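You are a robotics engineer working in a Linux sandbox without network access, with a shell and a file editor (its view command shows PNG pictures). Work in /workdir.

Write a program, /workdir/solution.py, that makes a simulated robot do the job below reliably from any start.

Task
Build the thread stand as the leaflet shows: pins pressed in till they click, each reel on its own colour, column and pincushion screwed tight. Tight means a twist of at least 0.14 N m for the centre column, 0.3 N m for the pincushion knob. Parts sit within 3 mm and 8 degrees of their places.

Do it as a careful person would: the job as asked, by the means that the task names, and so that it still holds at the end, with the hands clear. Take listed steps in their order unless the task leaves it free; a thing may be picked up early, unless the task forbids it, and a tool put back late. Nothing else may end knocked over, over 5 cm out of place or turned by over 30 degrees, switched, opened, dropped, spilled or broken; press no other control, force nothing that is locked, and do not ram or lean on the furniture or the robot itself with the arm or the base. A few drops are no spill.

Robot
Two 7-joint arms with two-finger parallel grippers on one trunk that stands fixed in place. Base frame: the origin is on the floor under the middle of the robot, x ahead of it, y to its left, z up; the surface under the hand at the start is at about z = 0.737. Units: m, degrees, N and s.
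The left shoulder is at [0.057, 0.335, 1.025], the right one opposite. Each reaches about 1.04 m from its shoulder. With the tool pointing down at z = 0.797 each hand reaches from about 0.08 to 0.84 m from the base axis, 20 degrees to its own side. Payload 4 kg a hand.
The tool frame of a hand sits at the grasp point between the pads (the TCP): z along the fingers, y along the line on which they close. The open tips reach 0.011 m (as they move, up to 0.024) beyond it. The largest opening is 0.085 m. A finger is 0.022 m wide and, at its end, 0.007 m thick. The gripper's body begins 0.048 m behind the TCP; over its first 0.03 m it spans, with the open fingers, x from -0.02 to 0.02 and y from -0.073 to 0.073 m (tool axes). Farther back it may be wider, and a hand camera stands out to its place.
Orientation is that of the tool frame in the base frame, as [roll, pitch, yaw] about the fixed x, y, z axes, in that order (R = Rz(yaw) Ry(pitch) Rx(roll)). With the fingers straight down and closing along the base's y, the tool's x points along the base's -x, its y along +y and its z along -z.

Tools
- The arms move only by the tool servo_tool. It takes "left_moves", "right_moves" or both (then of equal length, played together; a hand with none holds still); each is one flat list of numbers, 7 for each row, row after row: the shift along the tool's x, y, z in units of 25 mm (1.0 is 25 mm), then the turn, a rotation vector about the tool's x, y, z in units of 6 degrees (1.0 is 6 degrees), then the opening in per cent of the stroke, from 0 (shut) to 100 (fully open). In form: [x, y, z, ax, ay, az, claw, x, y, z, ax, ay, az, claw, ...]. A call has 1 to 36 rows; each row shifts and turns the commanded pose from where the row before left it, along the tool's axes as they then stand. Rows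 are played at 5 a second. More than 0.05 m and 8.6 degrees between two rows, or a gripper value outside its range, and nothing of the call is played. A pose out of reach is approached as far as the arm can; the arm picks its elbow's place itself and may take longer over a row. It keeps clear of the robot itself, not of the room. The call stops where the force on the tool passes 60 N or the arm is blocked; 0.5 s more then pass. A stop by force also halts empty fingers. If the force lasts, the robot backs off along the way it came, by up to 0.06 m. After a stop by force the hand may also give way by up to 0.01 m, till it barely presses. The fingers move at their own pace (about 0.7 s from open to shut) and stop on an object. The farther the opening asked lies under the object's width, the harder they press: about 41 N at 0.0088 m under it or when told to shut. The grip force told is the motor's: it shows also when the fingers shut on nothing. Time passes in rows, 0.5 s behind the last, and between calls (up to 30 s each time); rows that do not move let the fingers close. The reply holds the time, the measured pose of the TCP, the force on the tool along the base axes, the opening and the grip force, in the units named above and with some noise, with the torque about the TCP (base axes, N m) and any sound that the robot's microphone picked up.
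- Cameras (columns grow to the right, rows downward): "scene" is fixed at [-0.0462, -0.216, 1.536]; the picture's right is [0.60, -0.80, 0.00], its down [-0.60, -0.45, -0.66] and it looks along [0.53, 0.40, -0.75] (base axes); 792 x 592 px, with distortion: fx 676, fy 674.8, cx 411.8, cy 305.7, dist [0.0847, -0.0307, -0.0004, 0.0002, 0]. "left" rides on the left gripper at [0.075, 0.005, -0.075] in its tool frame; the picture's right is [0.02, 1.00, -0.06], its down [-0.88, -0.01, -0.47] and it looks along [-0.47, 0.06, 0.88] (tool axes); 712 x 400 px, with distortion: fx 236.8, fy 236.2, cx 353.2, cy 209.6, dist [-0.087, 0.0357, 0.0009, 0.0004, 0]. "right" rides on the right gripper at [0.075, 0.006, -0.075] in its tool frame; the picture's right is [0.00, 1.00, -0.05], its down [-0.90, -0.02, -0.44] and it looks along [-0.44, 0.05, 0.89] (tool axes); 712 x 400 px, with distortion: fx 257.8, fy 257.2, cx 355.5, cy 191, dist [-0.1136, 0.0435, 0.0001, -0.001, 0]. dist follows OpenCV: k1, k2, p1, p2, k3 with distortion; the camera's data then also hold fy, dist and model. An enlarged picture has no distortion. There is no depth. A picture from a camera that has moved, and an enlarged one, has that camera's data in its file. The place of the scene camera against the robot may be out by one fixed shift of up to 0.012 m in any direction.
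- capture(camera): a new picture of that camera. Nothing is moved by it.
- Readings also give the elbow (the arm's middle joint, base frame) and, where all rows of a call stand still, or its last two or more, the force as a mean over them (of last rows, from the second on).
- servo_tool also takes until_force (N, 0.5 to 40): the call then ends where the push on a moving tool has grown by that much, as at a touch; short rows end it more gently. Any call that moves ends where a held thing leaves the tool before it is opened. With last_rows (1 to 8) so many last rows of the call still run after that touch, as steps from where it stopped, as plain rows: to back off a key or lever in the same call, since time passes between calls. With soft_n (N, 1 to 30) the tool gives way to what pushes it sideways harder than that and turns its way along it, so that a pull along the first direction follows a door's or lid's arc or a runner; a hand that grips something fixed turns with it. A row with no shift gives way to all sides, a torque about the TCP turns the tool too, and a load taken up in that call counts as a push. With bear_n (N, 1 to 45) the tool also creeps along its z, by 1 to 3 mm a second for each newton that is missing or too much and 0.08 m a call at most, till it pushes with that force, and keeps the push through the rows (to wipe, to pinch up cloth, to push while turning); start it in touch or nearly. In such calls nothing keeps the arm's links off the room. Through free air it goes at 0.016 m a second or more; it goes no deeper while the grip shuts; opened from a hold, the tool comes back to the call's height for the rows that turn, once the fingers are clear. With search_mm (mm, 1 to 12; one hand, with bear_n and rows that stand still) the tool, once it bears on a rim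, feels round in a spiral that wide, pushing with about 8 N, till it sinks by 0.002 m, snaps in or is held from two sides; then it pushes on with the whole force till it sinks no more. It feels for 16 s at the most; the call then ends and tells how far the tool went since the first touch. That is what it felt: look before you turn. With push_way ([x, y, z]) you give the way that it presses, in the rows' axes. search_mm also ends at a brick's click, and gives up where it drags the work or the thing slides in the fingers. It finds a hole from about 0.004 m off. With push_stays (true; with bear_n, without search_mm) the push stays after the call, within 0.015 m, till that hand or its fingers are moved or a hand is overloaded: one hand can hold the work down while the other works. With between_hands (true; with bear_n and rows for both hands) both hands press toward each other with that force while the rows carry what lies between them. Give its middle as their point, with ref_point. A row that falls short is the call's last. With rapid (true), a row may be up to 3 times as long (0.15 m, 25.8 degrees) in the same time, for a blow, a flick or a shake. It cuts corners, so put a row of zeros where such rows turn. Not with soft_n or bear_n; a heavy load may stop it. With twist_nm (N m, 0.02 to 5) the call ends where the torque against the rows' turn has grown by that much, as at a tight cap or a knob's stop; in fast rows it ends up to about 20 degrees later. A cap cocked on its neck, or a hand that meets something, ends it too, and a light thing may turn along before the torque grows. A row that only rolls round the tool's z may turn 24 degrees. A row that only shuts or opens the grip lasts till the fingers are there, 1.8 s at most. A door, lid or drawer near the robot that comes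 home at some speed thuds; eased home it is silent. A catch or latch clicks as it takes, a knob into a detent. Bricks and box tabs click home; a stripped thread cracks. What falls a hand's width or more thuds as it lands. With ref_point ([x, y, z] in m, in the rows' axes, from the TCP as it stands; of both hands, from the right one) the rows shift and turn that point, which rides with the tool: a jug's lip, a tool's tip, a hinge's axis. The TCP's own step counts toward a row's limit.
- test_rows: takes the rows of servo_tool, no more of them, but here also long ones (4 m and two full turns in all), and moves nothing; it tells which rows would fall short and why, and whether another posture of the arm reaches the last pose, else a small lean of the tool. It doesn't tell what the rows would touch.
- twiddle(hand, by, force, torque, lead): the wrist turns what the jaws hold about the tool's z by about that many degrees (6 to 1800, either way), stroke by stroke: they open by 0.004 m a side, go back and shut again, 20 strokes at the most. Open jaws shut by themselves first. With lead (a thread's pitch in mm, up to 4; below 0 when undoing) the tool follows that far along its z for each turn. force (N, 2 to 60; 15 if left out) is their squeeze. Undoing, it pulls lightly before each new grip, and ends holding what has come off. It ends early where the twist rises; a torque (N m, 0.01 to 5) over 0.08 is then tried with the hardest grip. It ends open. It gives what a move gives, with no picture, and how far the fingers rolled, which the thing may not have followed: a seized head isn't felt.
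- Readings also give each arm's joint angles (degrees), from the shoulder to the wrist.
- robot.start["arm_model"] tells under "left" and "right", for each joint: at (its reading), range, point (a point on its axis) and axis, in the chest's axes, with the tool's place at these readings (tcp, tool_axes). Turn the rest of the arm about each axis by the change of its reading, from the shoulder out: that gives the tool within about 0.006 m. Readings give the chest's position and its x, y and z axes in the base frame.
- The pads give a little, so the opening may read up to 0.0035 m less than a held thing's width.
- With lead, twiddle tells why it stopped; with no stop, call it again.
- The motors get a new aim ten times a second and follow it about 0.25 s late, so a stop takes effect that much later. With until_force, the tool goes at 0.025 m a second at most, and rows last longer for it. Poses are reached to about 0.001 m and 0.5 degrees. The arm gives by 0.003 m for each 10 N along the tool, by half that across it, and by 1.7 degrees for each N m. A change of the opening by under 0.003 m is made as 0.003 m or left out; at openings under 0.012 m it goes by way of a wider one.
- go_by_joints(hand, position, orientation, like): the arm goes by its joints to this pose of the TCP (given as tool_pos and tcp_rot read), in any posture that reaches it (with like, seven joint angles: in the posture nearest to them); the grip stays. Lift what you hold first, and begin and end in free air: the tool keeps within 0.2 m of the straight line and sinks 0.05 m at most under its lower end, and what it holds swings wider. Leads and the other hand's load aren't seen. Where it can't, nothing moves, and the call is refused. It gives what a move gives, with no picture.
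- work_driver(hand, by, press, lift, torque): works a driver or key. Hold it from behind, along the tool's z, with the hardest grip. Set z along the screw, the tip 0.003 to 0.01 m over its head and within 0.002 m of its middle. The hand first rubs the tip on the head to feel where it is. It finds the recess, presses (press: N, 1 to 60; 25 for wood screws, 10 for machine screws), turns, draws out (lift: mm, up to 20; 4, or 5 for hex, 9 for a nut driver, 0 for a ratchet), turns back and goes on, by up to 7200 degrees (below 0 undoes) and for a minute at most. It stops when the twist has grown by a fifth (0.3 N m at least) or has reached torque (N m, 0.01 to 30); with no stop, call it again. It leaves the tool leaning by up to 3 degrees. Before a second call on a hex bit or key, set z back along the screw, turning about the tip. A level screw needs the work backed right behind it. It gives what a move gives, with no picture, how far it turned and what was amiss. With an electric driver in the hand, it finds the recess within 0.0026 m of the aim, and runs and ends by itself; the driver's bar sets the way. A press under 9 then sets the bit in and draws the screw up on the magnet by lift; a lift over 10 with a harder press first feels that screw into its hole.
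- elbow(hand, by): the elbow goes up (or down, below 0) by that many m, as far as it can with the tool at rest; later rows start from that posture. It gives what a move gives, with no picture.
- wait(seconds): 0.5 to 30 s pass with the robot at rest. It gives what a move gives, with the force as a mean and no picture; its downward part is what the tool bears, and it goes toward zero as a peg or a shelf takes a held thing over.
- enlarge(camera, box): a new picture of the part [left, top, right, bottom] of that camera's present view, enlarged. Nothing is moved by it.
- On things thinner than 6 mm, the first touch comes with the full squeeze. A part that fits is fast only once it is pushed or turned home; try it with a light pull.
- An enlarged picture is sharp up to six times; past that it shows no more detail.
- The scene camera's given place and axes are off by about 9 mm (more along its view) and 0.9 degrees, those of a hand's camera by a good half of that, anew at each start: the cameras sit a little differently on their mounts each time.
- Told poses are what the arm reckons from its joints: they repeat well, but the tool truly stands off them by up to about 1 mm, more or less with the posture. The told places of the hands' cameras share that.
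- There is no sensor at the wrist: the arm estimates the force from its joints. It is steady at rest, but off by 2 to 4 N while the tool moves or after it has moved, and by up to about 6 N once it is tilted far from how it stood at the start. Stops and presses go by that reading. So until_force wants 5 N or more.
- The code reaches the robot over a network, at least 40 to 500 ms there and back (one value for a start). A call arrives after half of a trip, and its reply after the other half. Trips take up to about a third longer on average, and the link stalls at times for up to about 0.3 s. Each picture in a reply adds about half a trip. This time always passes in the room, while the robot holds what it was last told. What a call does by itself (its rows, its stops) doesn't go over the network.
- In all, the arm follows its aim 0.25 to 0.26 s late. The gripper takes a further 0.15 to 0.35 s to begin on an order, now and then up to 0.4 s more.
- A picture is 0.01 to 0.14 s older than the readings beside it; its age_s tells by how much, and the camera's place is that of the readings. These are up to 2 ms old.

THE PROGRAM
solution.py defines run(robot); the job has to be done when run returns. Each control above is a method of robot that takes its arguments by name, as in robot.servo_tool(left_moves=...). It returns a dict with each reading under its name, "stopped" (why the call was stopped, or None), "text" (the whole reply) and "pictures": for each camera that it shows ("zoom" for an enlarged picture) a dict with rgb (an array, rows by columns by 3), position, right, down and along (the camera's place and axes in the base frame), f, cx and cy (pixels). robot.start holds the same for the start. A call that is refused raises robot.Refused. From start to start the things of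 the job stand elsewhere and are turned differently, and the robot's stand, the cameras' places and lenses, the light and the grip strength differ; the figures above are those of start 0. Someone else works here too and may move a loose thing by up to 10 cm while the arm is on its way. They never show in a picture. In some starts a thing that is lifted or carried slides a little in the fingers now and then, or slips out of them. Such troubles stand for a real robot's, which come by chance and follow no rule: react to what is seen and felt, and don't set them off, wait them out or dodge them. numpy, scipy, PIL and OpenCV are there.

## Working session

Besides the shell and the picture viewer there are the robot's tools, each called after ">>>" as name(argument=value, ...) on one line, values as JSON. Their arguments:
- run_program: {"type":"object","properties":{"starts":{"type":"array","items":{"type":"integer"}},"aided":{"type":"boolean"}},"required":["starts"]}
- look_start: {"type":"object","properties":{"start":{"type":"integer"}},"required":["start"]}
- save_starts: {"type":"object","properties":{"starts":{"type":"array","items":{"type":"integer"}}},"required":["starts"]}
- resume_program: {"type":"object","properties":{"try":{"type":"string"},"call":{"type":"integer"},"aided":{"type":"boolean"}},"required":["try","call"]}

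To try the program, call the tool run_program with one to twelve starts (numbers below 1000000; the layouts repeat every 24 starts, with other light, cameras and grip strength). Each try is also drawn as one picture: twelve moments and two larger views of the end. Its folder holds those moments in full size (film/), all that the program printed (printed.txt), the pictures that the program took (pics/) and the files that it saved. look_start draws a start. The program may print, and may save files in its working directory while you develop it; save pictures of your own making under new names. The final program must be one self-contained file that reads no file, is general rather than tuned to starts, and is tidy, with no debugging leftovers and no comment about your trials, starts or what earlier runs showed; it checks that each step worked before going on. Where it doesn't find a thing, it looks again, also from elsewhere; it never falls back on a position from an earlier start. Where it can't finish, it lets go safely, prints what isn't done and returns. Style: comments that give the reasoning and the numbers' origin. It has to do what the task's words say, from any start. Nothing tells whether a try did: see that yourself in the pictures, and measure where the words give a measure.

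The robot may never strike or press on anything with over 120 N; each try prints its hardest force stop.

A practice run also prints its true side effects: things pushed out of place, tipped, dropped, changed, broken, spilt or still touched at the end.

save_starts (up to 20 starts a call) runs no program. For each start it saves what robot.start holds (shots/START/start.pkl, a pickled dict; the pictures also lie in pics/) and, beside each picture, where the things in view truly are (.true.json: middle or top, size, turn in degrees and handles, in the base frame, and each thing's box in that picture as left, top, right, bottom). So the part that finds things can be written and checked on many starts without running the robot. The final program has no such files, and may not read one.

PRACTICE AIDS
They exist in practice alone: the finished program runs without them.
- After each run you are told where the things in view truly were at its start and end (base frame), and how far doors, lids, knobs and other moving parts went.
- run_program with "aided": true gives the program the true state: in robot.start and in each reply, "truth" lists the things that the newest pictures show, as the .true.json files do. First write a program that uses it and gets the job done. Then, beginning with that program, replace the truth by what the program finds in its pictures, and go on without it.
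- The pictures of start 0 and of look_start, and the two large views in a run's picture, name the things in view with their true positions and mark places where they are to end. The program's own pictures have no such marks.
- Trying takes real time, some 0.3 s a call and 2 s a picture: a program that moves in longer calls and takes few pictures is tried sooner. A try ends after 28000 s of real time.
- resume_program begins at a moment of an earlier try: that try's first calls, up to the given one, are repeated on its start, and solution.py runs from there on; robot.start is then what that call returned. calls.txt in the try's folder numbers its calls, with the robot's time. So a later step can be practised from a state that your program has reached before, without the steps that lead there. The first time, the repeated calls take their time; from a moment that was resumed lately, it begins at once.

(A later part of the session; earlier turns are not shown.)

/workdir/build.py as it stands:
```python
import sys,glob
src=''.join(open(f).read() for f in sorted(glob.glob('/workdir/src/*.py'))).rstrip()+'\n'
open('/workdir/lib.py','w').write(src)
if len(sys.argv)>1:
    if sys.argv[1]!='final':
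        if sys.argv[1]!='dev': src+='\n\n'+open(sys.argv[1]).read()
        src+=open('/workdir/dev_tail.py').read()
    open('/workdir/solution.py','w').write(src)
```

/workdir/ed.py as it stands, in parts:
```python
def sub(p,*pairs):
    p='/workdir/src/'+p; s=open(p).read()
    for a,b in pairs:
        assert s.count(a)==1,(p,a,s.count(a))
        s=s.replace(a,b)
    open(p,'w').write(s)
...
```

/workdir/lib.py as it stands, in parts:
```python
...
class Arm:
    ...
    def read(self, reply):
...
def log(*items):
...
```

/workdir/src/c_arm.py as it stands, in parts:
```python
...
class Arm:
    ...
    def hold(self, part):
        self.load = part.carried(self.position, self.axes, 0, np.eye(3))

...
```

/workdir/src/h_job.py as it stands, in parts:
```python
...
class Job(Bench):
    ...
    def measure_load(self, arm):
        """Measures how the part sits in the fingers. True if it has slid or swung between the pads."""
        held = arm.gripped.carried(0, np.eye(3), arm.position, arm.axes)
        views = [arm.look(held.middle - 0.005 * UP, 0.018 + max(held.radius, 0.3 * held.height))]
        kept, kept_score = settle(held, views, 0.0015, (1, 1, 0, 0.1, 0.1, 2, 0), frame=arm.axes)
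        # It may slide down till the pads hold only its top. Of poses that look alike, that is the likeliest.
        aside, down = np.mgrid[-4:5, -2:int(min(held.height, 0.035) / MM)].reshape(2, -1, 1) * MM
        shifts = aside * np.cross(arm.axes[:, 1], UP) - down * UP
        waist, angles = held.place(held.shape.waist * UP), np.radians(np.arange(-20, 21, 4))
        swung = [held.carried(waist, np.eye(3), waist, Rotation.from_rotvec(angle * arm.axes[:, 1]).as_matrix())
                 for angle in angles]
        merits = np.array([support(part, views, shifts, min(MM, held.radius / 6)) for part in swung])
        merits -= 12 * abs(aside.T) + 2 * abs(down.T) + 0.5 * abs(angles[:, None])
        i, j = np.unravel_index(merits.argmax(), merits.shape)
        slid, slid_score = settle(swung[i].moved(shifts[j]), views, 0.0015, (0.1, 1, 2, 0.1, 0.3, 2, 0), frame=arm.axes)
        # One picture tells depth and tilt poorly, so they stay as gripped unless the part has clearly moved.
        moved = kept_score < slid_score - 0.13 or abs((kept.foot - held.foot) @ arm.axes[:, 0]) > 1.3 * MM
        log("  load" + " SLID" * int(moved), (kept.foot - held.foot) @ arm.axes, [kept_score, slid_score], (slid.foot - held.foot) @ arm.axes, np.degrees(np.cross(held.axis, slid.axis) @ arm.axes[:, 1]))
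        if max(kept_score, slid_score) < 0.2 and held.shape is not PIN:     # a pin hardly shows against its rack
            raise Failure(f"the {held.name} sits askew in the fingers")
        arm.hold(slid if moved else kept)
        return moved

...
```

```bash
cd /workdir && sed -n 260,500p src/h_job.py; cat src/z_log.py dev_tail.py
```

```text
        yaw, mouth = self.seat_yaw(arm, seat), shape.mouth * seat.scale * UP
        # From a little behind and above, the camera sees the seat past the held part.
        self.travel(arm, *arm.carry_pose(seat.foot + mouth + 0.03 * UP - 0.8 * seat.radius * heading(yaw), yaw))
        self.measure_load(arm)
        views = self.sight_stand(arm, shape, arm.held)
        seat = self.seat(shape, k)
        if shape is TIER:
            yaw += wrap(seat.turn - arm.held.turn, TIER.period)
        if shape in (TIER, CUSHION):    # the stud's top is far over the base, so it is measured itself
            column = self.fitted(COLUMN)
            guess = column.moved(at_height(self.fitted(TIER).foot - column.foot, 0)) if shape is CUSHION else column
            found = fit(guess, views, 0.0015, (1, 1, 0, 0, 0, 0, 0), [*self.near(column), arm.held])
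            log("  stud", found.foot - guess.foot)
            seat = seat.moved(at_height(found.foot - seat.foot, 0))
        # The arm ignores steps under 1 mm, so its landing error is worked off on the way down.
        for over in (0.014, 0.008, 0.004):
            if not arm.go(*arm.carry_pose(seat.foot + mouth + over * UP, yaw), stride=0.005, until_force=9):
                raise Failure(f"the {seat.name} met something over its seat")
        return seat

    def put_on(self, arm, shape, k):
        """Lowers the held part into its hole or over its pin, as far as it goes freely. Returns the seat."""
        for _ in range(3):
            seat = self.seat(shape, k)
            if is_on(arm.held, seat):
                seat = seat.moved(at_height(arm.held.foot - seat.foot, 0))
            else:
                seat = self.offer(arm, shape, k)
            yaw = arm.attitude()[0] + (wrap(seat.turn - arm.held.turn, shape.period) if shape.period else 0)
            arm.go(*arm.carry_pose(seat.foot + 0.5 * MM * UP, yaw), stride=0.002, until_force=6)
            log("  down", arm.held.foot - seat.foot, arm.stopped[:20], arm.heard)
            if arm.held.foot[2] - seat.foot[2] > shape.rest:
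                # It bears on the rim, where a pin catches even if it is only 0.3 mm off.
                arm.play([(arm.aim, arm.aim_axes)] * 3, bear_n=10 if shape is PIN else 8, search_mm=3)
                arm.follow(1.0)
                log("  feel", arm.held.foot - seat.foot, arm.stopped[29:80], arm.heard)
            if arm.held.foot[2] - seat.foot[2] <= shape.rest or "snap" in arm.heard:
                return seat
            arm.move(arm.aim + (seat.foot[2] + shape.mouth + 0.015 - arm.held.foot[2]) * UP, stride=0.008)
        raise Failure(f"the {seat.name} does not go on")

    def press_in(self, arm, seat):
        """Presses a pin down till it clicks: in the grip, and if it slides there, with the shut finger tips."""
        if "snap" not in arm.heard:
            arm.press(arm.position + seat.foot - arm.held.place(PIN.waist * UP), 34)
        self.let_go(arm)
        if "snap" in arm.heard:
            return
        home = seat.foot + (seat.height + tip_reach(0)) * UP
        arm.open_to(0)
        arm.move(home + PIN.mouth * UP, pitch=0)
        arm.go(home, stride=0.0015, until_force=5)
        for force in (42, 50, 56):      # a push fit may take 42 N; the arm stops at 60
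            arm.press(home, force)
            if "snap" in arm.heard or arm.position[2] < home[2] + MM:   # the catch holds it 3.5 mm higher
                return arm.move(arm.aim + 0.03 * UP)
        raise Failure("a pin did not click")

    def screw_on(self, arm, seat):
        """Runs the part down its thread and tightens it."""
        held, arm.load = arm.held, None
        start = held.foot + (held.shape.tips * held.scale + tip_reach(held.width)) * UP
        if np.linalg.norm(start - arm.position) > 0.003 or abs(arm.attitude()[1]) > 2:      # it has slid: grip anew
            arm.open_to(held.width + 4 * PLAY)
            arm.move(start, pitch=0, stride=0.005)
        depth, turns = held.foot[2] - seat.foot[2], 0.0
        for _ in range(5 + int(depth / LEAD / 2)):
            reply = arm.call("twiddle", hand=arm.side, by=720, force=20, torque=0.3, lead=LEAD / MM)
            arm.follow(1.0)
            arm.opening = held.width + 2 * PLAY
            turns += abs(reply.get("fingers rolled", 720)) / 360
            log("  twiddle", arm.position - start, turns, reply["time"], arm.stopped, arm.heard)
            if arm.stopped and "twist" not in arm.stopped:
                break
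            # If the twist has not risen long after it should have, the base may be turning along.
            if (arm.stopped or turns > depth / LEAD + 2) and self.tighten(arm, TIGHT[seat.shape]):
                return arm.move(at_height(arm.aim, held.skin[:, 2].max() + 0.05), stride=0.015)
            arm.move(start - min(turns * LEAD, depth) * UP)     # the hand lags behind the lead
        raise Failure(f"the {seat.name} did not come tight")

    def tighten(self, arm, twist):
        """Turns on in small steps, bearing down so that the base stays put. True if that twist was passed."""
        opening = arm.opening
        arm.move(arm.aim, bearing(arm.aim - arm.shoulder))
        arm.open_to(0)
        slack, step = arm.torque[2], Rotation.from_euler("z", 1.5, degrees=True).as_matrix()
        seen = []
        for _ in range(14):     # the stop is stiff: a step adds up to 0.4 N m
            arm.play([(arm.aim, arm.aim_axes @ step)] * 3, bear_n=12, push_stays=True)
            seen.append(arm.torque[2] - slack)
            if arm.torque[2] - slack > twist + 0.25:
                break
        # The reading drifts by 0.15 N m as the arm moves; what lets off as the fingers open is good to 0.06.
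        loaded = arm.torque[2]
        z = arm.position
        arm.open_to(opening)
        arm.follow(1.0)
        log("  tighten", seen, loaded - arm.torque[2], arm.position - z, arm.heard)
        return loaded - arm.torque[2] > twist + 0.06

    def square_tier(self, within):
        """Turns the tier, which is still loose on its stud, till a peg is in line with the red ring."""
        arm = self.fitters(self.base)[0]
        for _ in range(7):
            error = wrap(self.base.turn - self.fitted(TIER).turn, TIER.period)
            log("  square", error)
            if abs(error) < within:
                return
            # Jaws that shut beside a peg or its bobbin draw it between them: 8 degrees are 5 mm.
            drawn = self.fitted(TIER).moved(turn=UP * np.radians(np.clip(error, -8, 8)))
            peg = max(drawn.place(np.c_[1.08 * PEGS, np.full(5, 12)] * MM), key=lambda at: apart(at, arm.shoulder))
            position = peg + tip_reach(0) * UP
            self.make_way(arm)
            self.travel(arm, position + 0.045 * UP, bearing(peg - drawn.foot), opening=0.038)
            if arm.go(position, stride=0.005, until_force=8):
                arm.open_to(0)
                arm.open_to(0.03)
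            arm.move(position + 0.045 * UP, stride=0.015)
            self.sight_stand(arm, BOBBIN)
        raise Failure("the tier does not stay in line with the red ring")

    def find_on_seat(self, seat, views):
        """The part as the views show it on its seat, home or part way; None if it is not there."""
        views, others = nearest_views(views, seat.middle), self.near(seat)
        heights = np.outer(np.arange(0, seat.shape.mouth, MM), UP)
        # It may lean by its play, but one view does not tell a lean from a height.
        tips = [np.zeros(3), *np.radians(3) * spokes(6 if len(views) > 1 else 0)]
        free = (0.3, 0.3, 2, *[2 * (len(views) > 1)] * 2, 3, 0)
        fits = [settle(nudge(seat.moved(turn=lean), views, heights, others), views, 0.002, free, others)
                for lean in tips if views]
        found, merit = max(fits, key=lambda hit: hit[1], default=(seat, 0))
        log("  seated", found.foot - seat.foot, round(wrap(found.turn - seat.turn), 1), merit)
        return found if merit > max(seat.sure, 0.4) else None

    def attempt(self, shape, k):
        """Fetches a part, fits it and looks whether it sits in its place."""
        if shape in (BOBBIN, CUSHION):
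            self.square_tier(2.5 if shape is CUSHION else 5)    # each bobbin may nudge it by a degree
        arm = self.take(self.seat(shape, k))
        seat = self.put_on(arm, shape, k)
        if shape in TIGHT:
            self.screw_on(arm, seat)
            views = self.look_round(arm)
            self.find_base(views)       # it turns along on the mat as the thread comes home
        else:
            if shape is PIN:
                self.press_in(arm, seat)
            else:
                self.let_go(arm)
            views = self.sight_stand(arm, shape, seat)
        if not self.accept(self.seat(shape, k), views):
            raise Failure(f"the {seat.name} is not in its place")

    def accept(self, seat, views):
        """Counts the part as fitted if the views show it home."""
        found = self.find_on_seat(seat, views)
        # A pin is seen almost end on, which tells little of its height; its click vouches for that.
        if not found or (seat.shape is not PIN and found.foot[2] - seat.foot[2] > 0.003):
            return False
        self.built.append(seat.moved(turn=UP * np.radians(wrap(found.turn - seat.turn))))
        return True

    def recover(self, shape, k):
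        """After a mishap: gets the hands clear, puts down what is held and sees where everything is now."""
        for arm in self.arms:
            self.get_clear(arm, self.seat(shape, k))
            if arm.load:
                self.set_aside(arm, self.seat(shape, k))
        views = self.survey()
        self.find_base(views)
        seat = self.seat(shape, k)
        self.loose = [part for part in self.loose if not is_on(part, seat)]
        # What only has to sit there may be in its place already; all else is taken up again where it is.
        if shape in (REEL, TIER, BOBBIN) and self.accept(seat, views):
            self.find_loose(views)
        else:
            self.find_loose(views, self.find_on_seat(seat, views))

    def get_clear(self, arm, seat):
        """Rises from wherever the hand was stopped. What is on its seat stays there."""
        if arm.load and is_on(arm.held, seat):
            arm.load = None
        if not arm.load:
            arm.open_to(max(arm.gap + 0.007, 0.014))
        arm.go(arm.aim + 0.04 * UP, stride=0.01)

    def finish(self):
        """Works through the steps, and gives up at the tenth mishap in one of them."""
        mishaps, work = Counter(), self.attempt
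        while len(self.built) < len(STEPS):
            step = STEPS[len(self.built)]
            try:
                log("STEP" if work == self.attempt else "RECOVER", step[0].name, step[1])
                work(*step)
                work = self.attempt
            except Failure as failure:
                log("TROUBLE", failure)
                mishaps[step] += 1
                if mishaps[step] == 10:
                    raise
                work = self.recover

    def withdraw(self):
        """Puts down whatever is still held, and takes the hands clear."""
        for arm in self.arms if self.base else []:
            with suppress(Failure):
                if arm.load:
                    self.get_clear(arm, self.seat(*STEPS[len(self.built)]))
                if arm.load:
                    self.set_aside(arm, self.base)
            with suppress(Failure):
                self.park(arm)


def seat_bearing(seat, base, arm):
    """Where the camera side should point at a seat: away from the column, else along the arm."""
    return bearing(seat.foot - (base.foot if apart(seat.foot, base.foot) > 0.01 else arm.shoulder))


def run(robot):
    job = Job(robot)
    try:
        job.first_look()
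        job.finish()
    except Failure as failure:
        left = Counter(shape.name for shape, _ in STEPS[len(job.built):])
        print(f"Not finished: {failure}. Still to be fitted:", ", ".join(f"{n} x {name}" for name, n in left.items()))
    job.withdraw()




_LOG = {}


def log(*items):
    def show(x):
        if isinstance(x, Part):
            return f"{x.name} {show(x.foot)} s{x.scale:.3f} tilt{x.tilt:.1f}"
        if isinstance(x, np.ndarray) and x.shape == (3,) and abs(x).max() < 1.5:
            return "(" + " ".join(f"{v * 1e3:.1f}" for v in x) + ")"
            return "[" + " ".join(show(v) for v in x) + "]"
        return f"{x:.3g}" if isinstance(x, (float, np.floating)) else str(x)
    line = " ".join(show(x) for x in items)
    if "robot" in _LOG:
        line = f"{_LOG['robot'].n} " + line
    print(line, file=_LOG.get("file"), flush=True)


# ======== development only ========
import pickle as _pk, time as _time, traceback as _tb


class _Rec:
    def __init__(s, robot):
        s._r = robot; s.start = robot.start; s.Refused = robot.Refused; s.n = 0
        s._f = open('rec.pkl', 'wb'); _pk.dump(('start', {}, robot.start), s._f)

    def __getattr__(s, name):
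        def call(**k):
            try:
                r = getattr(s._r, name)(**k)
            except s.Refused as e:
                _pk.dump((name, k, str(e)), s._f); s._f.flush(); raise
            s.n += 1
            c = dict(r); c['pictures'] = {n: {a: b for a, b in p.items() if a != 'rgb'} for n, p in (r.get('pictures') or {}).items()}
            _pk.dump((name, k, c), s._f); s._f.flush()
            return r
        return call


_run = run


def run(robot):
    t = _time.time(); c = _time.process_time()
    try:
        _LOG.update(robot=_Rec(robot), file=open('log.txt', 'w'))
        _run(_LOG['robot'])
    except Exception:
        print(_tb.format_exc()[-900:])
    print('real %.0f cpu %.0f' % (_time.time() - t, _time.process_time() - c))
```

```bash
cd /workdir && cat > names.py <<'EOF'
import ast,builtins,symtable,sys
src=open(sys.argv[1] if len(sys.argv)>1 else 'lib.py').read()
top=symtable.symtable(src,'x','exec')
g={s.get_name() for s in top.get_symbols() if s.is_assigned() or s.is_imported() or s.is_namespace()}
used=set()
def walk(t):
    for s in t.get_symbols():
        if s.is_referenced() and s.is_global():
            used.add(s.get_name())
            if s.get_name() not in g and not hasattr(builtins,s.get_name()): print('undefined',t.get_name(),s.get_name())
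        if t.get_type()=='function' and s.is_assigned() and not s.is_referenced() and not s.is_parameter() and s.get_name()!='_':
            if not any(s.get_name() in c.get_identifiers() for c in t.get_children()): print('unused local',t.get_name(),s.get_name())
    for c in t.get_children(): walk(c)
walk(top)
print('unused globals',g-used)
tree=ast.parse(src)
defs={n.name for n in ast.walk(tree) if isinstance(n,ast.FunctionDef)}
attrs_load={n.attr for n in ast.walk(tree) if isinstance(n,ast.Attribute) and isinstance(n.ctx,ast.Load)}
attrs_store={n.attr for n in ast.walk(tree) if isinstance(n,ast.Attribute) and isinstance(n.ctx,ast.Store)}
names={n.id for n in ast.walk(tree) if isinstance(n,ast.Name)}
print('unused defs',defs-attrs_load-names)
print('unused attrs',attrs_store-attrs_load)
own={n.attr for n in ast.walk(tree) if isinstance(n,ast.Attribute) and isinstance(n.value,ast.Name) and n.value.id in('self','arm','job','part','seat','shape','view','held','found')}
print('unknown attrs',own-defs-attrs_store)
print('long lines',[i+1 for i,l in enumerate(src.split('\n')) if len(l)>120 and 'log(' not in l])
EOF
python3 build.py dev && python3 names.py; cat ed.py lg.py lr.sh resume.py
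```

```text
unused local __init__ x
unused local __init__ y
unused local run_ons length
unused local scan to_cells
unused local nearest_views around
unused local __init__ arm
unused local find_base free
unused local find_loose thread
unused local collect known
unused local collect rings
unused local measure_load waist
unused local find_on_seat others
unused local find_on_seat heights
unused local find_on_seat free
unused globals {'run'}
unused defs {'__init__', 'run'}
unused attrs set()
unknown attrs {'MARGIN', 'reshape', 'THICK', 'sum', 'STEP'}
long lines [775, 1077, 1107, 1154]
def sub(p,*pairs):
    p='/workdir/src/'+p; s=open(p).read()
    for a,b in pairs:
        assert s.count(a)==1,(p,a,s.count(a))
        s=s.replace(a,b)
    open(p,'w').write(s)
def between(p,a,b,new):
    """replace from the start of a up to (not including) b; b=None: to the end"""
    p='/workdir/src/'+p; s=open(p).read(); assert s.count(a)==1,(a,s.count(a))
    i=s.index(a); j=s.index(b,i+len(a)) if b else len(s)
    open(p,'w').write(s[:i]+new+s[j:])
"""python3 lg.py RUN [start]: short digest of the logs"""
import sys,glob,re,numpy as np
from replay import records
for d in sorted(glob.glob(f'runs/{int(sys.argv[1]):03d}_start{sys.argv[2] if len(sys.argv)>2 else "*"}')):
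    L=[l.rstrip() for l in open(d+'/log.txt') if 'collect' not in l]; print('==',d); step=''; feels=[]; sc={}
    for l in L:
        w=l.split()
        if w[1]=='STEP': step=w[2]+w[3]; kind=w[2]
        elif w[1] in('TROUBLE','tighten','NOTE') or 'SLID' in l: print(' ',step,l[:190])
        elif w[1] in('feel','aside'): feels.append(w[1][0]+':'+step)
        try:
            if w[1]=='inspect': sc.setdefault(kind,{}).setdefault('i',[]).append(float(re.search(r'tilt\S+ (\S+)',l)[1]))
            if w[1] in('seated','sight'): sc.setdefault(kind,{}).setdefault(w[1][:2],[]).append(float(w[-1]))
            if w[1]=='load': sc.setdefault(kind,{}).setdefault('l',[]).append(float(re.search(r'\[(\S+)',l)[1]))
        except Exception: pass
    print('  last',step,' '.join(feels)); print('  min:','; '.join(k+' '+' '.join(f'{a}{min(b):.2f}' for a,b in v.items()) for k,v in sc.items()))
#!/bin/bash
# lr.sh RUN START LO HI
grep -v collect runs/$(printf %03d $1)_start$2/log.txt | awk -v a=$3 -v b=$4 '$1>=a && $1<=b' | cut -c1-${5:-150}
"""python3 resume.py RUN START CALL [exp.py]: solution.py = src + job state at that call + go(job)"""
import sys,gc,io,os,pickle,base64,zlib,types,subprocess,numpy as np
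from replay import *
def state(run,start,n):
    d=folder(run,start); f=f'{d}/state{n}.bin'
    if not os.path.exists(f):
        m=types.ModuleType('old'); exec(compile(open(d+'/solution.py').read(),'old','exec'),m.__dict__)
        R=Replay(d); R.R=R.R[:n+1]; m._LOG['file']=io.StringIO()
        try: m._run(R)
        except (Diverged,Exception) as e:
            print('replay ended:',repr(e)); job=[o for o in gc.get_objects() if type(o) is m.Job][0]
        class P(pickle.Pickler):
            def persistent_id(s,o):
                if o is R: return 'robot'
                if type(o) is m.Shape: return [k for k,v in m.__dict__.items() if v is o][0]
                if isinstance(o,type) and o.__module__=='old': return o.__name__
        for a in job.arms: a.lens=dict(a.lens,rgb=a.lens['rgb']*0)
        b=io.BytesIO(); P(b,4).dump(job); open(f,'wb').write(zlib.compress(b.getvalue()))
    return open(f,'rb').read()
def load(lib,robot,blob):
    class U(pickle.Unpickler):
        def persistent_load(s,k): return robot if k=='robot' else getattr(lib,k)
    return U(io.BytesIO(zlib.decompress(blob))).load()
if __name__=='__main__':
    blob=state(*map(int,sys.argv[1:4]))
    src=open(sys.argv[4]).read() if len(sys.argv)>4 else 'def go(job):\n    job.finish()\n'
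    src+=f'''

def run(robot):
    import pickle,io,zlib,base64
    class U(pickle.Unpickler):
        def persistent_load(s,k): return robot if k=='robot' else globals()[k]
    job=U(io.BytesIO(zlib.decompress(base64.b64decode({base64.b64encode(blob)!r})))).load()
    r=robot.wait(seconds=0.5)
    for a in job.arms: a.read(r); a.follow(1.0)
    go(job)
'''
    open('/tmp/exp.py','w').write(src); subprocess.run(['python3','build.py','/tmp/exp.py'])
```

```bash
cd /workdir && python3 - <<'EOF'
from ed import *
sub('h_job.py',("arm.hold(slid if moved else kept)","arm.hold(slid if moved and slid_score > kept_score else kept)"))
EOF
python3 build.py dev
```

```text
(no output)
```

>>> run_program(starts=[15,22,5,11], aided=true)

```text
start 15: the simulator could not run this start; take another

start 22: the simulator could not run this start; take another

start 5: the simulator could not run this start; take another

start 11: the simulator could not run this start; take another
```

```bash
cd /workdir; ls -t runs | head -8; ls runs/025* 2>/dev/null | head -30; df -h . | tail -1; du -sh runs; free -g | head -2
```

```text
025_start11
025_start15
025_start22
025_start5
020_start15
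024_start5
023_start5
022_start5
runs/025_start11:
log.txt
pics
printed.txt
rec.pkl
solution.py

runs/025_start15:
log.txt
pics
printed.txt
rec.pkl
solution.py

runs/025_start22:
log.txt
pics
printed.txt
rec.pkl
solution.py

runs/025_start5:
log.txt
pics
printed.txt
rec.pkl
solution.py
/dev/vda        252G  3.5G   78G   5% /
1.8G	runs
               total        used        free      shared  buff/cache   available
Mem:               3           0           3           0           0           3
```

```bash
cd /workdir && for s in 15 22 5 11; do echo == $s; ls -la --time-style=full-iso runs/025_start$s | head; ls runs/025_start$s/pics | wc -l; cat runs/025_start$s/printed.txt; tail -3 runs/025_start$s/log.txt; done; ps aux --sort=-%mem | head -5 | cut -c1-200; dmesg 2>/dev/null | tail -5
```

```text
== 15
total 3348
drwxr-xr-x  4 agent agent    4096 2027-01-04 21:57:27.211336869 +0000 .
drwxr-xr-x 46 agent agent    4096 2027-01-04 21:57:27.711336890 +0000 ..
drwxr-xr-x  2 agent agent    4096 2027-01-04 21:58:13.801120751 +0000 .link
-rw-r--r--  1 agent agent       0 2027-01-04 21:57:27.211336869 +0000 log.txt
drwxr-xr-x  2 agent agent    4096 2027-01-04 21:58:12.516022182 +0000 pics
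-rw-r--r--  1 agent agent       0 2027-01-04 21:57:26.806284807 +0000 printed.txt
-rw-r--r--  1 agent agent 3325399 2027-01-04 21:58:13.799338834 +0000 rec.pkl
-rw-r--r--  1 agent agent   83400 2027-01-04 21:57:26.530856890 +0000 solution.py
50
== 22
total 3380
drwxr-xr-x  4 agent agent    4096 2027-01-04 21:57:26.509960355 +0000 .
drwxr-xr-x 46 agent agent    4096 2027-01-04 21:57:27.711336890 +0000 ..
drwxr-xr-x  2 agent agent    4096 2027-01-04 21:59:36.323308195 +0000 .link
-rw-r--r--  1 agent agent    2504 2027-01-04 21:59:36.087342305 +0000 log.txt
drwxr-xr-x  2 agent agent    4096 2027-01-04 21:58:12.393845824 +0000 pics
-rw-r--r--  1 agent agent       0 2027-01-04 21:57:26.091336822 +0000 printed.txt
-rw-r--r--  1 agent agent 3350766 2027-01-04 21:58:12.407338775 +0000 rec.pkl
-rw-r--r--  1 agent agent   83400 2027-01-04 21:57:25.731818579 +0000 solution.py
62
62 collect bobbin (241.3 -384.9 756.2) s0.957 tilt81.8 0.0972
62 collect bobbin (245.8 -358.0 751.5) s0.957 tilt81.9 0.0542
62 STEP column 0
== 5
total 3380
drwxr-xr-x  4 agent agent    4096 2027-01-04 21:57:20.316776536 +0000 .
drwxr-xr-x 46 agent agent    4096 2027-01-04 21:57:27.711336890 +0000 ..
drwxr-xr-x  2 agent agent    4096 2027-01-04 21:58:34.040685837 +0000 .link
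-rw-r--r--  1 agent agent    2807 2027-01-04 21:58:33.723339674 +0000 log.txt
drwxr-xr-x  2 agent agent    4096 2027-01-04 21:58:03.141865787 +0000 pics
-rw-r--r--  1 agent agent       0 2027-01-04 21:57:19.660314626 +0000 printed.txt
-rw-r--r--  1 agent agent 3350948 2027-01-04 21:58:03.151338385 +0000 rec.pkl
-rw-r--r--  1 agent agent   83400 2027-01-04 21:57:19.373802611 +0000 solution.py
62
62 collect pin (513.4 734.0 741.4) s0.959 tilt1.7 0.031
62 collect pin (509.9 742.3 743.0) s0.959 tilt0.4 0
62 STEP column 0
== 11
total 3348
drwxr-xr-x  4 agent agent    4096 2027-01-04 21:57:28.403336919 +0000 .
drwxr-xr-x 46 agent agent    4096 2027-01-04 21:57:27.711336890 +0000 ..
drwxr-xr-x  2 agent agent    4096 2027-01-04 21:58:13.717740691 +0000 .link
-rw-r--r--  1 agent agent       0 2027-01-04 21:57:28.403336919 +0000 log.txt
drwxr-xr-x  2 agent agent    4096 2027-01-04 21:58:13.676266391 +0000 pics
-rw-r--r--  1 agent agent       0 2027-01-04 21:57:27.999644511 +0000 printed.txt
-rw-r--r--  1 agent agent 3323891 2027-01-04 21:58:13.699338830 +0000 rec.pkl
-rw-r--r--  1 agent agent   83400 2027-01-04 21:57:27.715222448 +0000 solution.py
52
USER       PID %CPU %MEM    VSZ   RSS TTY      STAT START   TIME COMMAND
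root         1  0.3  0.3  66032 13960 ?        S<Ll 13:44   1:38 /process_api --firecracker-init --addr 0.0.0.0:2024 --max-ws-buffer-size 32768 --block-local-connections --log-vsock-port 5002 --contro
agent      451  0.0  0.1   6572  5484 ?        Ss   13:44   0:00 bash /dev/fd/3
agent     6025  0.0  0.1   7112  4188 ?        R    21:59   0:00 ps aux --sort=-%mem
```

>>> run_program(starts=[15,22,5,11], aided=true)

```text
start 15: the program ran to its end; ended at 2504 s after 1342 calls; force stops 0; side effects: none; picture: runs/026_start15/film.png
truly, at the start (base frame, m): thread stand base middle [0.532, 0.171, 0.757], turned -92.0 degrees; red cotton reel middle [0.523, 0.565, 0.76], turned 89.0 degrees; orange cotton reel middle [0.508, 0.635, 0.752], turned -154.0 degrees; yellow cotton reel middle [0.374, 0.436, 0.76], turned -4.0 degrees; green cotton reel middle [0.517, 0.32, 0.76], turned -146.0 degrees; blue cotton reel middle [0.408, 0.531, 0.76], turned 23.0 degrees; purple cotton reel middle [0.373, 0.359, 0.76], turned -86.0 degrees; wound bobbin middle [0.473, -0.234, 0.745], turned 33.0 degrees; wound bobbin middle [0.326, 0.12, 0.745], turned 109.0 degrees; wound bobbin middle [0.294, 0.073, 0.74], turned -107.0 degrees; wound bobbin middle [0.347, 0.285, 0.745], turned -52.0 degrees; wound bobbin middle [0.271, -0.077, 0.74], turned -103.0 degrees; bobbin tier middle [0.615, -0.202, 0.753], turned 92.0 degrees; spool pin middle [0.613, 0.328, 0.769], turned 96.0 degrees; spool pin middle [0.619, 0.366, 0.769], turned -94.0 degrees; spool pin middle [0.624, 0.404, 0.769], turned 33.0 degrees
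truly, at the end (base frame, m): thread stand base middle [0.532, 0.171, 0.757], turned -92.0 degrees; red cotton reel middle [0.471, 0.173, 0.783], turned 38.0 degrees; orange cotton reel middle [0.5, 0.119, 0.783], turned -156.0 degrees; yellow cotton reel middle [0.561, 0.118, 0.783], turned -3.0 degrees; green cotton reel middle [0.594, 0.169, 0.783], turned -144.0 degrees; blue cotton reel middle [0.565, 0.224, 0.783], turned 23.0 degrees; purple cotton reel middle [0.503, 0.226, 0.783], turned -87.0 degrees; wound bobbin middle [0.56, 0.149, 0.857], turned 43.0 degrees; wound bobbin middle [0.519, 0.138, 0.857], turned 118.0 degrees; wound bobbin middle [0.294, 0.073, 0.74], turned -107.0 degrees; wound bobbin middle [0.497, 0.173, 0.857], turned -67.0 degrees; wound bobbin middle [0.271, -0.077, 0.74], turned -103.0 degrees; bobbin tier middle [0.532, 0.172, 0.858], turned 123.0 degrees; spool pin middle [0.5, 0.119, 0.781], turned 100.0 degrees; spool pin middle [0.471, 0.173, 0.781], turned 45.0 degrees; spool pin middle [0.561, 0.117, 0.781], turned 75.0 degrees
Not finished: the tier is not where it was. Still to be fitted: 3 x bobbin, 1 x pincushion
real 2939 cpu 213

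start 22: the program ran to its end; ended at 2100 s after 1222 calls; force stops 0; side effects: none; picture: runs/026_start22/film.png
truly, at the start (base frame, m): thread stand base middle [0.558, 0.137, 0.771], turned -41.0 degrees; red cotton reel middle [0.515, 0.355, 0.775], turned 154.0 degrees; orange cotton reel middle [0.598, 0.45, 0.775], turned 98.0 degrees; yellow cotton reel middle [0.505, 0.404, 0.775], turned 37.0 degrees; green cotton reel middle [0.458, 0.357, 0.775], turned 154.0 degrees; blue cotton reel middle [0.59, 0.622, 0.759], turned -179.0 degrees; purple cotton reel middle [0.654, 0.507, 0.775], turned -49.0 degrees; wound bobbin middle [0.351, 0.101, 0.755], turned -79.0 degrees; wound bobbin middle [0.457, -0.323, 0.751], turned -147.0 degrees; wound bobbin middle [0.342, -0.005, 0.759], turned -4.0 degrees; wound bobbin middle [0.518, -0.148, 0.759], turned 44.0 degrees; wound bobbin middle [0.396, 0.0, 0.759], turned 80.0 degrees; bobbin tier middle [0.562, -0.244, 0.767], turned 158.0 degrees; spool pin middle [0.669, 0.304, 0.783], turned 131.0 degrees; spool pin middle [0.675, 0.341, 0.783], turned -135.0 degrees; spool pin middle [0.653, 0.387, 0.783], turned -63.0 degrees
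truly, at the end (base frame, m): thread stand base middle [0.558, 0.137, 0.771], turned -44.0 degrees; red cotton reel middle [0.515, 0.094, 0.798], turned 69.0 degrees; orange cotton reel middle [0.575, 0.079, 0.798], turned 93.0 degrees; yellow cotton reel middle [0.618, 0.122, 0.798], turned 25.0 degrees; green cotton reel middle [0.601, 0.181, 0.798], turned 150.0 degrees; blue cotton reel middle [0.542, 0.197, 0.798], turned -40.0 degrees; purple cotton reel middle [0.499, 0.152, 0.798], turned -108.0 degrees; wound bobbin middle [0.35, 0.101, 0.755], turned -81.0 degrees; wound bobbin middle [0.457, -0.323, 0.751], turned -147.0 degrees; wound bobbin middle [0.533, 0.113, 0.872], turned -10.0 degrees; wound bobbin middle [0.584, 0.285, 0.759], turned 41.0 degrees; wound bobbin middle [0.574, 0.107, 0.872], turned 90.0 degrees; bobbin tier middle [0.558, 0.138, 0.872], turned 172.0 degrees; spool pin middle [0.575, 0.078, 0.795], turned 125.0 degrees; spool pin middle [0.618, 0.122, 0.795], turned -141.0 degrees; spool pin middle [0.515, 0.094, 0.795], turned -67.0 degrees
Not finished: the tier is not where it was. Still to be fitted: 3 x bobbin, 1 x pincushion
real 2427 cpu 242

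start 5: the program ran to its end; ended at 1751 s after 867 calls; force stops 0; side effects: none; picture: runs/026_start5/film.png
truly, at the start (base frame, m): thread stand base middle [0.569, 0.125, 0.769], turned -97.0 degrees; red cotton reel middle [0.408, 0.242, 0.773], turned 18.0 degrees; orange cotton reel middle [0.524, 0.252, 0.773], turned 13.0 degrees; yellow cotton reel middle [0.575, 0.422, 0.773], turned -99.0 degrees; green cotton reel middle [0.387, 0.203, 0.773], turned 162.0 degrees; blue cotton reel middle [0.618, 0.478, 0.773], turned 6.0 degrees; purple cotton reel middle [0.457, 0.386, 0.773], turned 148.0 degrees; wound bobbin middle [0.36, 0.098, 0.758], turned 89.0 degrees; wound bobbin middle [0.48, 0.002, 0.758], turned 137.0 degrees; wound bobbin middle [0.339, -0.112, 0.758], turned -6.0 degrees; wound bobbin middle [0.4, 0.01, 0.758], turned -85.0 degrees; wound bobbin middle [0.534, -0.064, 0.758], turned -112.0 degrees; bobbin tier middle [0.541, -0.248, 0.766], turned 91.0 degrees; spool pin middle [0.677, 0.266, 0.782], turned 138.0 degrees; spool pin middle [0.7, 0.282, 0.782], turned 79.0 degrees; spool pin middle [0.677, 0.345, 0.782], turned -103.0 degrees
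truly, at the end (base frame, m): thread stand base middle [0.569, 0.125, 0.769], turned -102.0 degrees; red cotton reel middle [0.509, 0.139, 0.796], turned -27.0 degrees; orange cotton reel middle [0.528, 0.08, 0.796], turned 13.0 degrees; yellow cotton reel middle [0.587, 0.067, 0.796], turned -99.0 degrees; green cotton reel middle [0.629, 0.112, 0.796], turned 162.0 degrees; blue cotton reel middle [0.61, 0.17, 0.796], turned 7.0 degrees; purple cotton reel middle [0.551, 0.184, 0.796], turned 143.0 degrees; wound bobbin middle [0.535, 0.132, 0.87], turned 100.0 degrees; wound bobbin middle [0.601, 0.14, 0.87], turned 162.0 degrees; wound bobbin middle [0.552, 0.095, 0.87], turned 7.0 degrees; wound bobbin middle [0.593, 0.1, 0.87], turned -69.0 degrees; wound bobbin middle [0.565, 0.16, 0.87], turned -116.0 degrees; bobbin tier middle [0.569, 0.125, 0.87], turned 115.0 degrees; spool pin middle [0.527, 0.08, 0.793], turned 127.0 degrees; spool pin middle [0.587, 0.067, 0.793], turned 80.0 degrees; spool pin middle [0.509, 0.139, 0.793], turned -138.0 degrees
real 3547 cpu 88

start 11: the program ran to its end; ended at 1877 s after 910 calls; force stops 0; side effects: none; picture: runs/026_start11/film.png
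truly, at the start (base frame, m): thread stand base middle [0.401, 0.088, 0.763], turned -22.0 degrees; red cotton reel middle [0.28, 0.248, 0.767], turned -81.0 degrees; orange cotton reel middle [0.288, 0.352, 0.767], turned 25.0 degrees; yellow cotton reel middle [0.47, 0.382, 0.767], turned 164.0 degrees; green cotton reel middle [0.444, 0.446, 0.767], turned -180.0 degrees; blue cotton reel middle [0.275, 0.412, 0.767], turned 49.0 degrees; purple cotton reel middle [0.291, 0.578, 0.758], turned 162.0 degrees; wound bobbin middle [0.333, -0.357, 0.743], turned 138.0 degrees; wound bobbin middle [0.355, -0.074, 0.751], turned 175.0 degrees; wound bobbin middle [0.286, -0.212, 0.751], turned -90.0 degrees; wound bobbin middle [0.248, 0.034, 0.743], turned 32.0 degrees; wound bobbin middle [0.484, -0.29, 0.751], turned -166.0 degrees; bobbin tier middle [0.577, -0.214, 0.759], turned -116.0 degrees; spool pin middle [0.509, 0.298, 0.775], turned 99.0 degrees; spool pin middle [0.525, 0.335, 0.775], turned 32.0 degrees; spool pin middle [0.507, 0.361, 0.775], turned 90.0 degrees
truly, at the end (base frame, m): thread stand base middle [0.401, 0.088, 0.763], turned -24.0 degrees; red cotton reel middle [0.377, 0.033, 0.789], turned -103.0 degrees; orange cotton reel middle [0.436, 0.039, 0.789], turned 10.0 degrees; yellow cotton reel middle [0.461, 0.095, 0.789], turned 176.0 degrees; green cotton reel middle [0.426, 0.143, 0.789], turned 172.0 degrees; blue cotton reel middle [0.367, 0.137, 0.789], turned 34.0 degrees; purple cotton reel middle [0.342, 0.082, 0.789], turned 96.0 degrees; wound bobbin middle [0.427, 0.066, 0.861], turned -173.0 degrees; wound bobbin middle [0.431, 0.106, 0.861], turned 158.0 degrees; wound bobbin middle [0.388, 0.057, 0.861], turned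 -89.0 degrees; wound bobbin middle [0.367, 0.092, 0.861], turned 18.0 degrees; wound bobbin middle [0.394, 0.122, 0.861], turned -163.0 degrees; bobbin tier middle [0.401, 0.089, 0.862], turned -95.0 degrees; spool pin middle [0.377, 0.033, 0.786], turned 92.0 degrees; spool pin middle [0.426, 0.143, 0.786], turned 21.0 degrees; spool pin middle [0.461, 0.094, 0.786], turned 124.0 degrees
real 2978 cpu 100
```

```bash
cd /workdir; python3 lg.py 26 | cut -c1-170
```

```text
== runs/026_start11
  column0 113   tighten [0.12 0.15 0.25 0.26 0.33 0.32 0.22 0.23 0.23 0.16 0.13 0.16 0.25 0.27] 0.24 (-1.5 -1.4 -8.7)
  pin5 310 TROUBLE the pin is not in its place
  tier0 632 TROUBLE the tier slipped out of the fingers
  bobbin2 791   load SLID (-1.4 0.1 -0.0) [0.578 0.585] (-0.0 0.2 -1.4) 0.141
  pincushion0 900   tighten [0.06 0.07 0.14 0.21 0.31 0.41 0.48 0.61] 0.58 (-0.1 -0.3 -8.0)
  last pincushion0 f:pin2 a:reel1 a:reel4
  min: column i0.64 l0.50 si0.90 se0.55; pin i0.64 l0.49 si0.84 se0.40; reel i0.81 l0.56 si0.76 se0.84; tier i0.76 l0.63 se0.07 si0.80; bobbin i0.70 l0.43 si0.52 se0.61; 
== runs/026_start15
  column0 103   tighten [0.06 0.09 0.22 0.41] 0.42 (-0.4 0.8 -7.7)
  pin0 142   load SLID (-0.0 0.3 0.0) [0.39 0.543] (1.1 0.3 9.5) 0.115
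  pin0 158 TROUBLE the pin is not in its place
  pin4 390   load SLID (-1.1 -0.1 0.0) [0.417 0.762] (-0.1 -0.1 12.6) -0.298
  pin4 394   load SLID (-0.5 -0.3 0.0) [0.451 0.81] (-0.1 -0.3 12.4) -0.448
  reel4 570   load SLID (1.3 -0.1 0.0) [0.711 0.73] (0.1 -0.0 1.0) -0.787
  tier0 674   load SLID (-1.4 0.2 -0.0) [0.559 0.593] (-1.8 -0.0 0.9) -0.254
  bobbin2 816 TROUBLE the bobbin is not in its place
  bobbin2 874 TROUBLE the tier is not where it was
  bobbin2 932 TROUBLE the tier is not where it was
  bobbin2 990 TROUBLE the tier is not where it was
  bobbin2 1049 TROUBLE the tier is not where it was
  bobbin2 1107 TROUBLE the tier is not where it was
  bobbin2 1166 TROUBLE the tier is not where it was
  bobbin2 1224 TROUBLE the tier is not where it was
  bobbin2 1282 TROUBLE the tier is not where it was
  bobbin2 1340 TROUBLE the tier is not where it was
  last bobbin2 f:pin0 a:pin0 f:pin1 f:pin2 f:pin3 a:tier0 a:bobbin2 f:bobbin2
  min: column i0.64 l0.46 si0.88 se0.49; pin i0.50 l0.39 si0.73 se-0.02; reel i0.79 l0.60 si0.70 se0.83; tier i0.66 l0.56 si0.76 se0.56; bobbin i0.72 l0.49 si0.09 se0.35
== runs/026_start22
  column0 124   tighten [0.22 0.49] 0.28 (-0.2 -0.6 -7.0)
  bobbin2 680 TROUBLE the tier is not where it was
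  bobbin2 742 TROUBLE the tier is not where it was
  bobbin2 798 TROUBLE the tier is not where it was
  bobbin2 877 TROUBLE the tier is not where it was
  bobbin2 940 TROUBLE the tier is not where it was
  bobbin2 996 TROUBLE the tier is not where it was
  bobbin2 1052 TROUBLE the tier is not where it was
  bobbin2 1108 TROUBLE the tier is not where it was
  bobbin2 1164 TROUBLE the tier is not where it was
  bobbin2 1220 TROUBLE the tier is not where it was
  last bobbin2 a:column0 f:pin2 f:pin5 a:reel4 a:tier0 a:bobbin2 a:bobbin2 a:bobbin2
  min: column i0.66 l0.46 si0.90 se0.55; pin i0.59 l0.62 si0.85 se0.70; reel i0.71 l0.57 si0.75 se0.75; tier i0.69 l0.46 si0.81 se0.62; bobbin i0.62 l0.39 si0.09 se0.10
== runs/026_start5
  column0 127   tighten [0.13 0.4] 0.43 (0.0 -0.1 -7.3)
  pin5 334 TROUBLE no hand can get at the pin
  pincushion0 857   tighten [0.41 0.65] 0.63 (-0.5 1.1 -7.2)
  last pincushion0 a:column0 f:pin0 f:pin0 f:pin1 f:pin1 f:pin1 f:pin2 f:pin3 f:pin4 f:pin5 a:tier0 a:pincushion0
  min: column i0.63 l0.48 si0.91 se0.51; pin i0.56 l0.54 si0.81 se-0.02; reel i0.81 l0.62 si0.72 se0.85; tier i0.70 l0.60 si0.75 se0.55; bobbin i0.72 l0.51 si0.50 se0.67;
```

```bash
cd /workdir && ./lr.sh 26 15 700 935 130; echo; ./lr.sh 26 22 610 880 130
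```

```text
702   down (0.3 -0.2 0.9)  
705   sight (0.4 -0.0 0.0) -0.0104 0.759
705   seated (0.5 0.5 0.3) -1.9 0.555
705 STEP bobbin 0
705   square 1.86
714 inspect bobbin (345.6 285.4 739.6) s0.954 tilt0.0 0.723 (-1.5 -0.1 -1.7) [0.829 0.637 0.688]
714 pick left -13.4 190 0 0
720   gap -0.000455 (0.2 0.0 0.4) 
722   load (-0.1 0.1 -0.0) [0.51 0.51] (0.0 0.1 -0.2) -0.107
725   load (0.5 0.2 0.0) [0.554 0.553] (0.0 0.2 0.5) -0.172
726   sight (-0.5 0.4 0.0) -2.05 0.596
730   down (0.4 0.3 0.5)  
733   sight (0.1 -0.1 0.0) -2.3 0.57
733   seated (0.1 -0.0 0.5) 0 0.702
733 STEP bobbin 1
733   square 2.3
742 inspect bobbin (324.9 120.8 739.2) s0.957 tilt3.9 0.775 (-1.2 1.3 -0.1) [0.91 0.698 0.718]
742 pick left -13.3 250 0 0
747   gap 0.000386 (0.1 -0.2 0.6) 
749   load (-0.2 -0.1 0.0) [0.546 0.552] (-0.0 -0.2 0.3) 0.303
752   load (-0.7 0.1 -0.0) [0.542 0.542] (-0.1 -0.0 -0.6) 0.0824
753   sight (0.6 -0.1 0.0) -2.32 0.476
757   down (-0.3 0.2 1.4)  
760   sight (-0.2 -0.3 0.0) -1.18 0.676
760   seated (-0.3 -0.5 -0.1) -0 0.669
760 STEP bobbin 2
760   square 1.2
771 inspect bobbin (472.8 -234.4 739.4) s0.956 tilt0.0 0.818 (-0.0 0.7 -0.1) [0.89 0.766 0.804]
771 pick right -6.15 320 0 0
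776   gap -0.000801 (0.3 0.6 0.4) 
777 aside (533.8 -92.4 767.6) 330 1.53e-06
781   load (-0.5 0.3 -0.0) [0.624 0.626] (0.0 0.3 -0.6) 0.00574
796 inspect bobbin (532.1 -91.2 738.5) s0.956 tilt0.0 0.816 (-1.6 1.2 -1.9) [0.893 0.775 0.776]
796 pick left -12.7 320 0 0
802   gap -8.33e-05 (-0.1 -0.3 0.5) 
804   load (-0.3 -0.2 0.0) [0.561 0.562] (0.0 -0.2 -0.3) -0.102
807   load (0.2 0.1 0.0) [0.491 0.489] (0.0 0.2 0.2) -0.136
808   sight (0.2 -0.4 0.0) -1.83 0.376
812   down (-0.2 -0.5 13.1) stopped in row 6 (le 
813   feel (1.7 -0.1 -1.0)  it sank and bears again, or is held from two sides 
816   sight (0.2 -0.3 0.0) -0.34 0.497
816   seated (0.1 -0.1 -2.2) 0 0.346
816 TROUBLE the bobbin is not in its place
816 RECOVER bobbin 2
874 base base (529.6 171.9 740.9) s0.955 tilt0.0 178 0.52 [7.91 24.4 47.4 103 206 276]
874   sight (-2.8 1.0 0.0) 1.37 0.0879
874 TROUBLE the tier is not where it was
874 RECOVER bobbin 2
932 base base (529.1 172.1 742.0) s0.955 tilt0.0 178 0.493 [5.76 22.6 47.1 97.2 207 282]
932   sight (-2.5 -1.0 0.0) 4.08 0.0872
932 TROUBLE the tier is not where it was
932 RECOVER bobbin 2

615 inspect bobbin (396.5 0.1 754.2) s0.954 tilt0.0 0.669 (0.4 0.3 0.4) [0.758 0.635 0.616]
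615 pick left -13 300 0 0
620   gap 0.000347 (0.4 0.3 0.1) 
622   load (-0.1 0.1 -0.0) [0.49 0.489] (0.0 0.1 -0.1) -0.0573
625   load (-0.4 -0.1 0.0) [0.459 0.471] (0.0 -0.2 -0.2) -0.0288
626   sight (-0.9 0.1 0.0) -0.07 0.558
630   down (0.1 -0.4 0.7)  
633   sight (-2.6 -0.9 0.0) 4.3 0.483
633   seated (0.3 -0.5 -0.9) 0 0.755
633 STEP bobbin 2
633   square -4.48
644 inspect bobbin (517.9 -147.7 754.0) s0.956 tilt0.0 0.699 (-0.2 -0.7 0.4) [0.834 0.583 0.679]
644 pick right -5.99 10 0 0
649   gap -9.83e-05 (-0.2 0.4 -0.1) 
650 aside (573.8 -109.6 780.8) 0 0.2
654   load (-0.0 0.1 0.0) [0.609 0.609] (-0.0 0.1 -0.0) 0.156
669 inspect bobbin (574.3 -110.1 754.2) s0.954 tilt0.0 0.677 (-0.1 0.0 0.1) [0.765 0.557 0.718]
669 pick left -12.6 10 0 0
674   gap -5.33e-05 (0.8 0.1 -0.5) 
676   load (0.5 -0.4 0.0) [0.636 0.641] (1.9 -0.2 -1.4) 0.307
679   load (0.3 -0.0 0.0) [0.528 0.519] (-0.1 0.1 0.4) 0.227
680   sight (15.8 16.0 0.0) 9.35 0.267
680 TROUBLE the tier is not where it was
680 RECOVER bobbin 2
681 aside (584.4 285.1 780.4) 30 -0.229
684   load (0.6 -0.1 0.0) [0.607 0.594] (-0.1 -0.1 0.6) 0.136
742 base base (558.3 141.5 754.5) s0.958 tilt0.0 -130 0.399 [8.07 22.1 31.8 26.6 359 289]
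742   sight (0.4 -5.1 0.0) -0.0506 0.258
742 TROUBLE the tier is not where it was
742 RECOVER bobbin 2
798 base base (558.4 137.6 753.8) s0.958 tilt0.0 -134 0.596 [5.43 23 42 97.3 231 287]
798   sight (1.1 0.3 0.0) 3.47 0.32
798 TROUBLE the tier is not where it was
798 RECOVER bobbin 2
854 base base (558.6 139.2 754.4) s0.958 tilt0.0 -133 0.501 [4.83 23.5 38.3 59.7 243 281]
854   sight (1.5 -0.5 0.0) 0.693 0.371
854   seated (-0.0 -0.3 4.2) -0.8 0.105
854   seated (-0.0 -0.3 4.2) -0.8 0.105
854 STEP bobbin 2
854   square -1.23
865 inspect bobbin (584.3 284.7 754.1) s0.954 tilt0.0 0.73 (-0.5 0.2 -0.0) [0.802 0.674 0.713]
865 pick left -12.9 10 0 0
870   gap -5.4e-05 (0.3 -0.0 -0.0) 
872   load (-0.2 -0.5 0.0) [0.614 0.614] (0.0 -0.4 -0.2) -0.038
876   load (-0.2 0.0 0.0) [0.517 0.524] (-0.1 0.0 0.0) 0.25
877   sight (0.2 4.3 0.0) 1.54 0.0985
877 TROUBLE the tier is not where it was
877 RECOVER bobbin 2
878 aside (584.3 285.1 780.8) 30 0.00343
```

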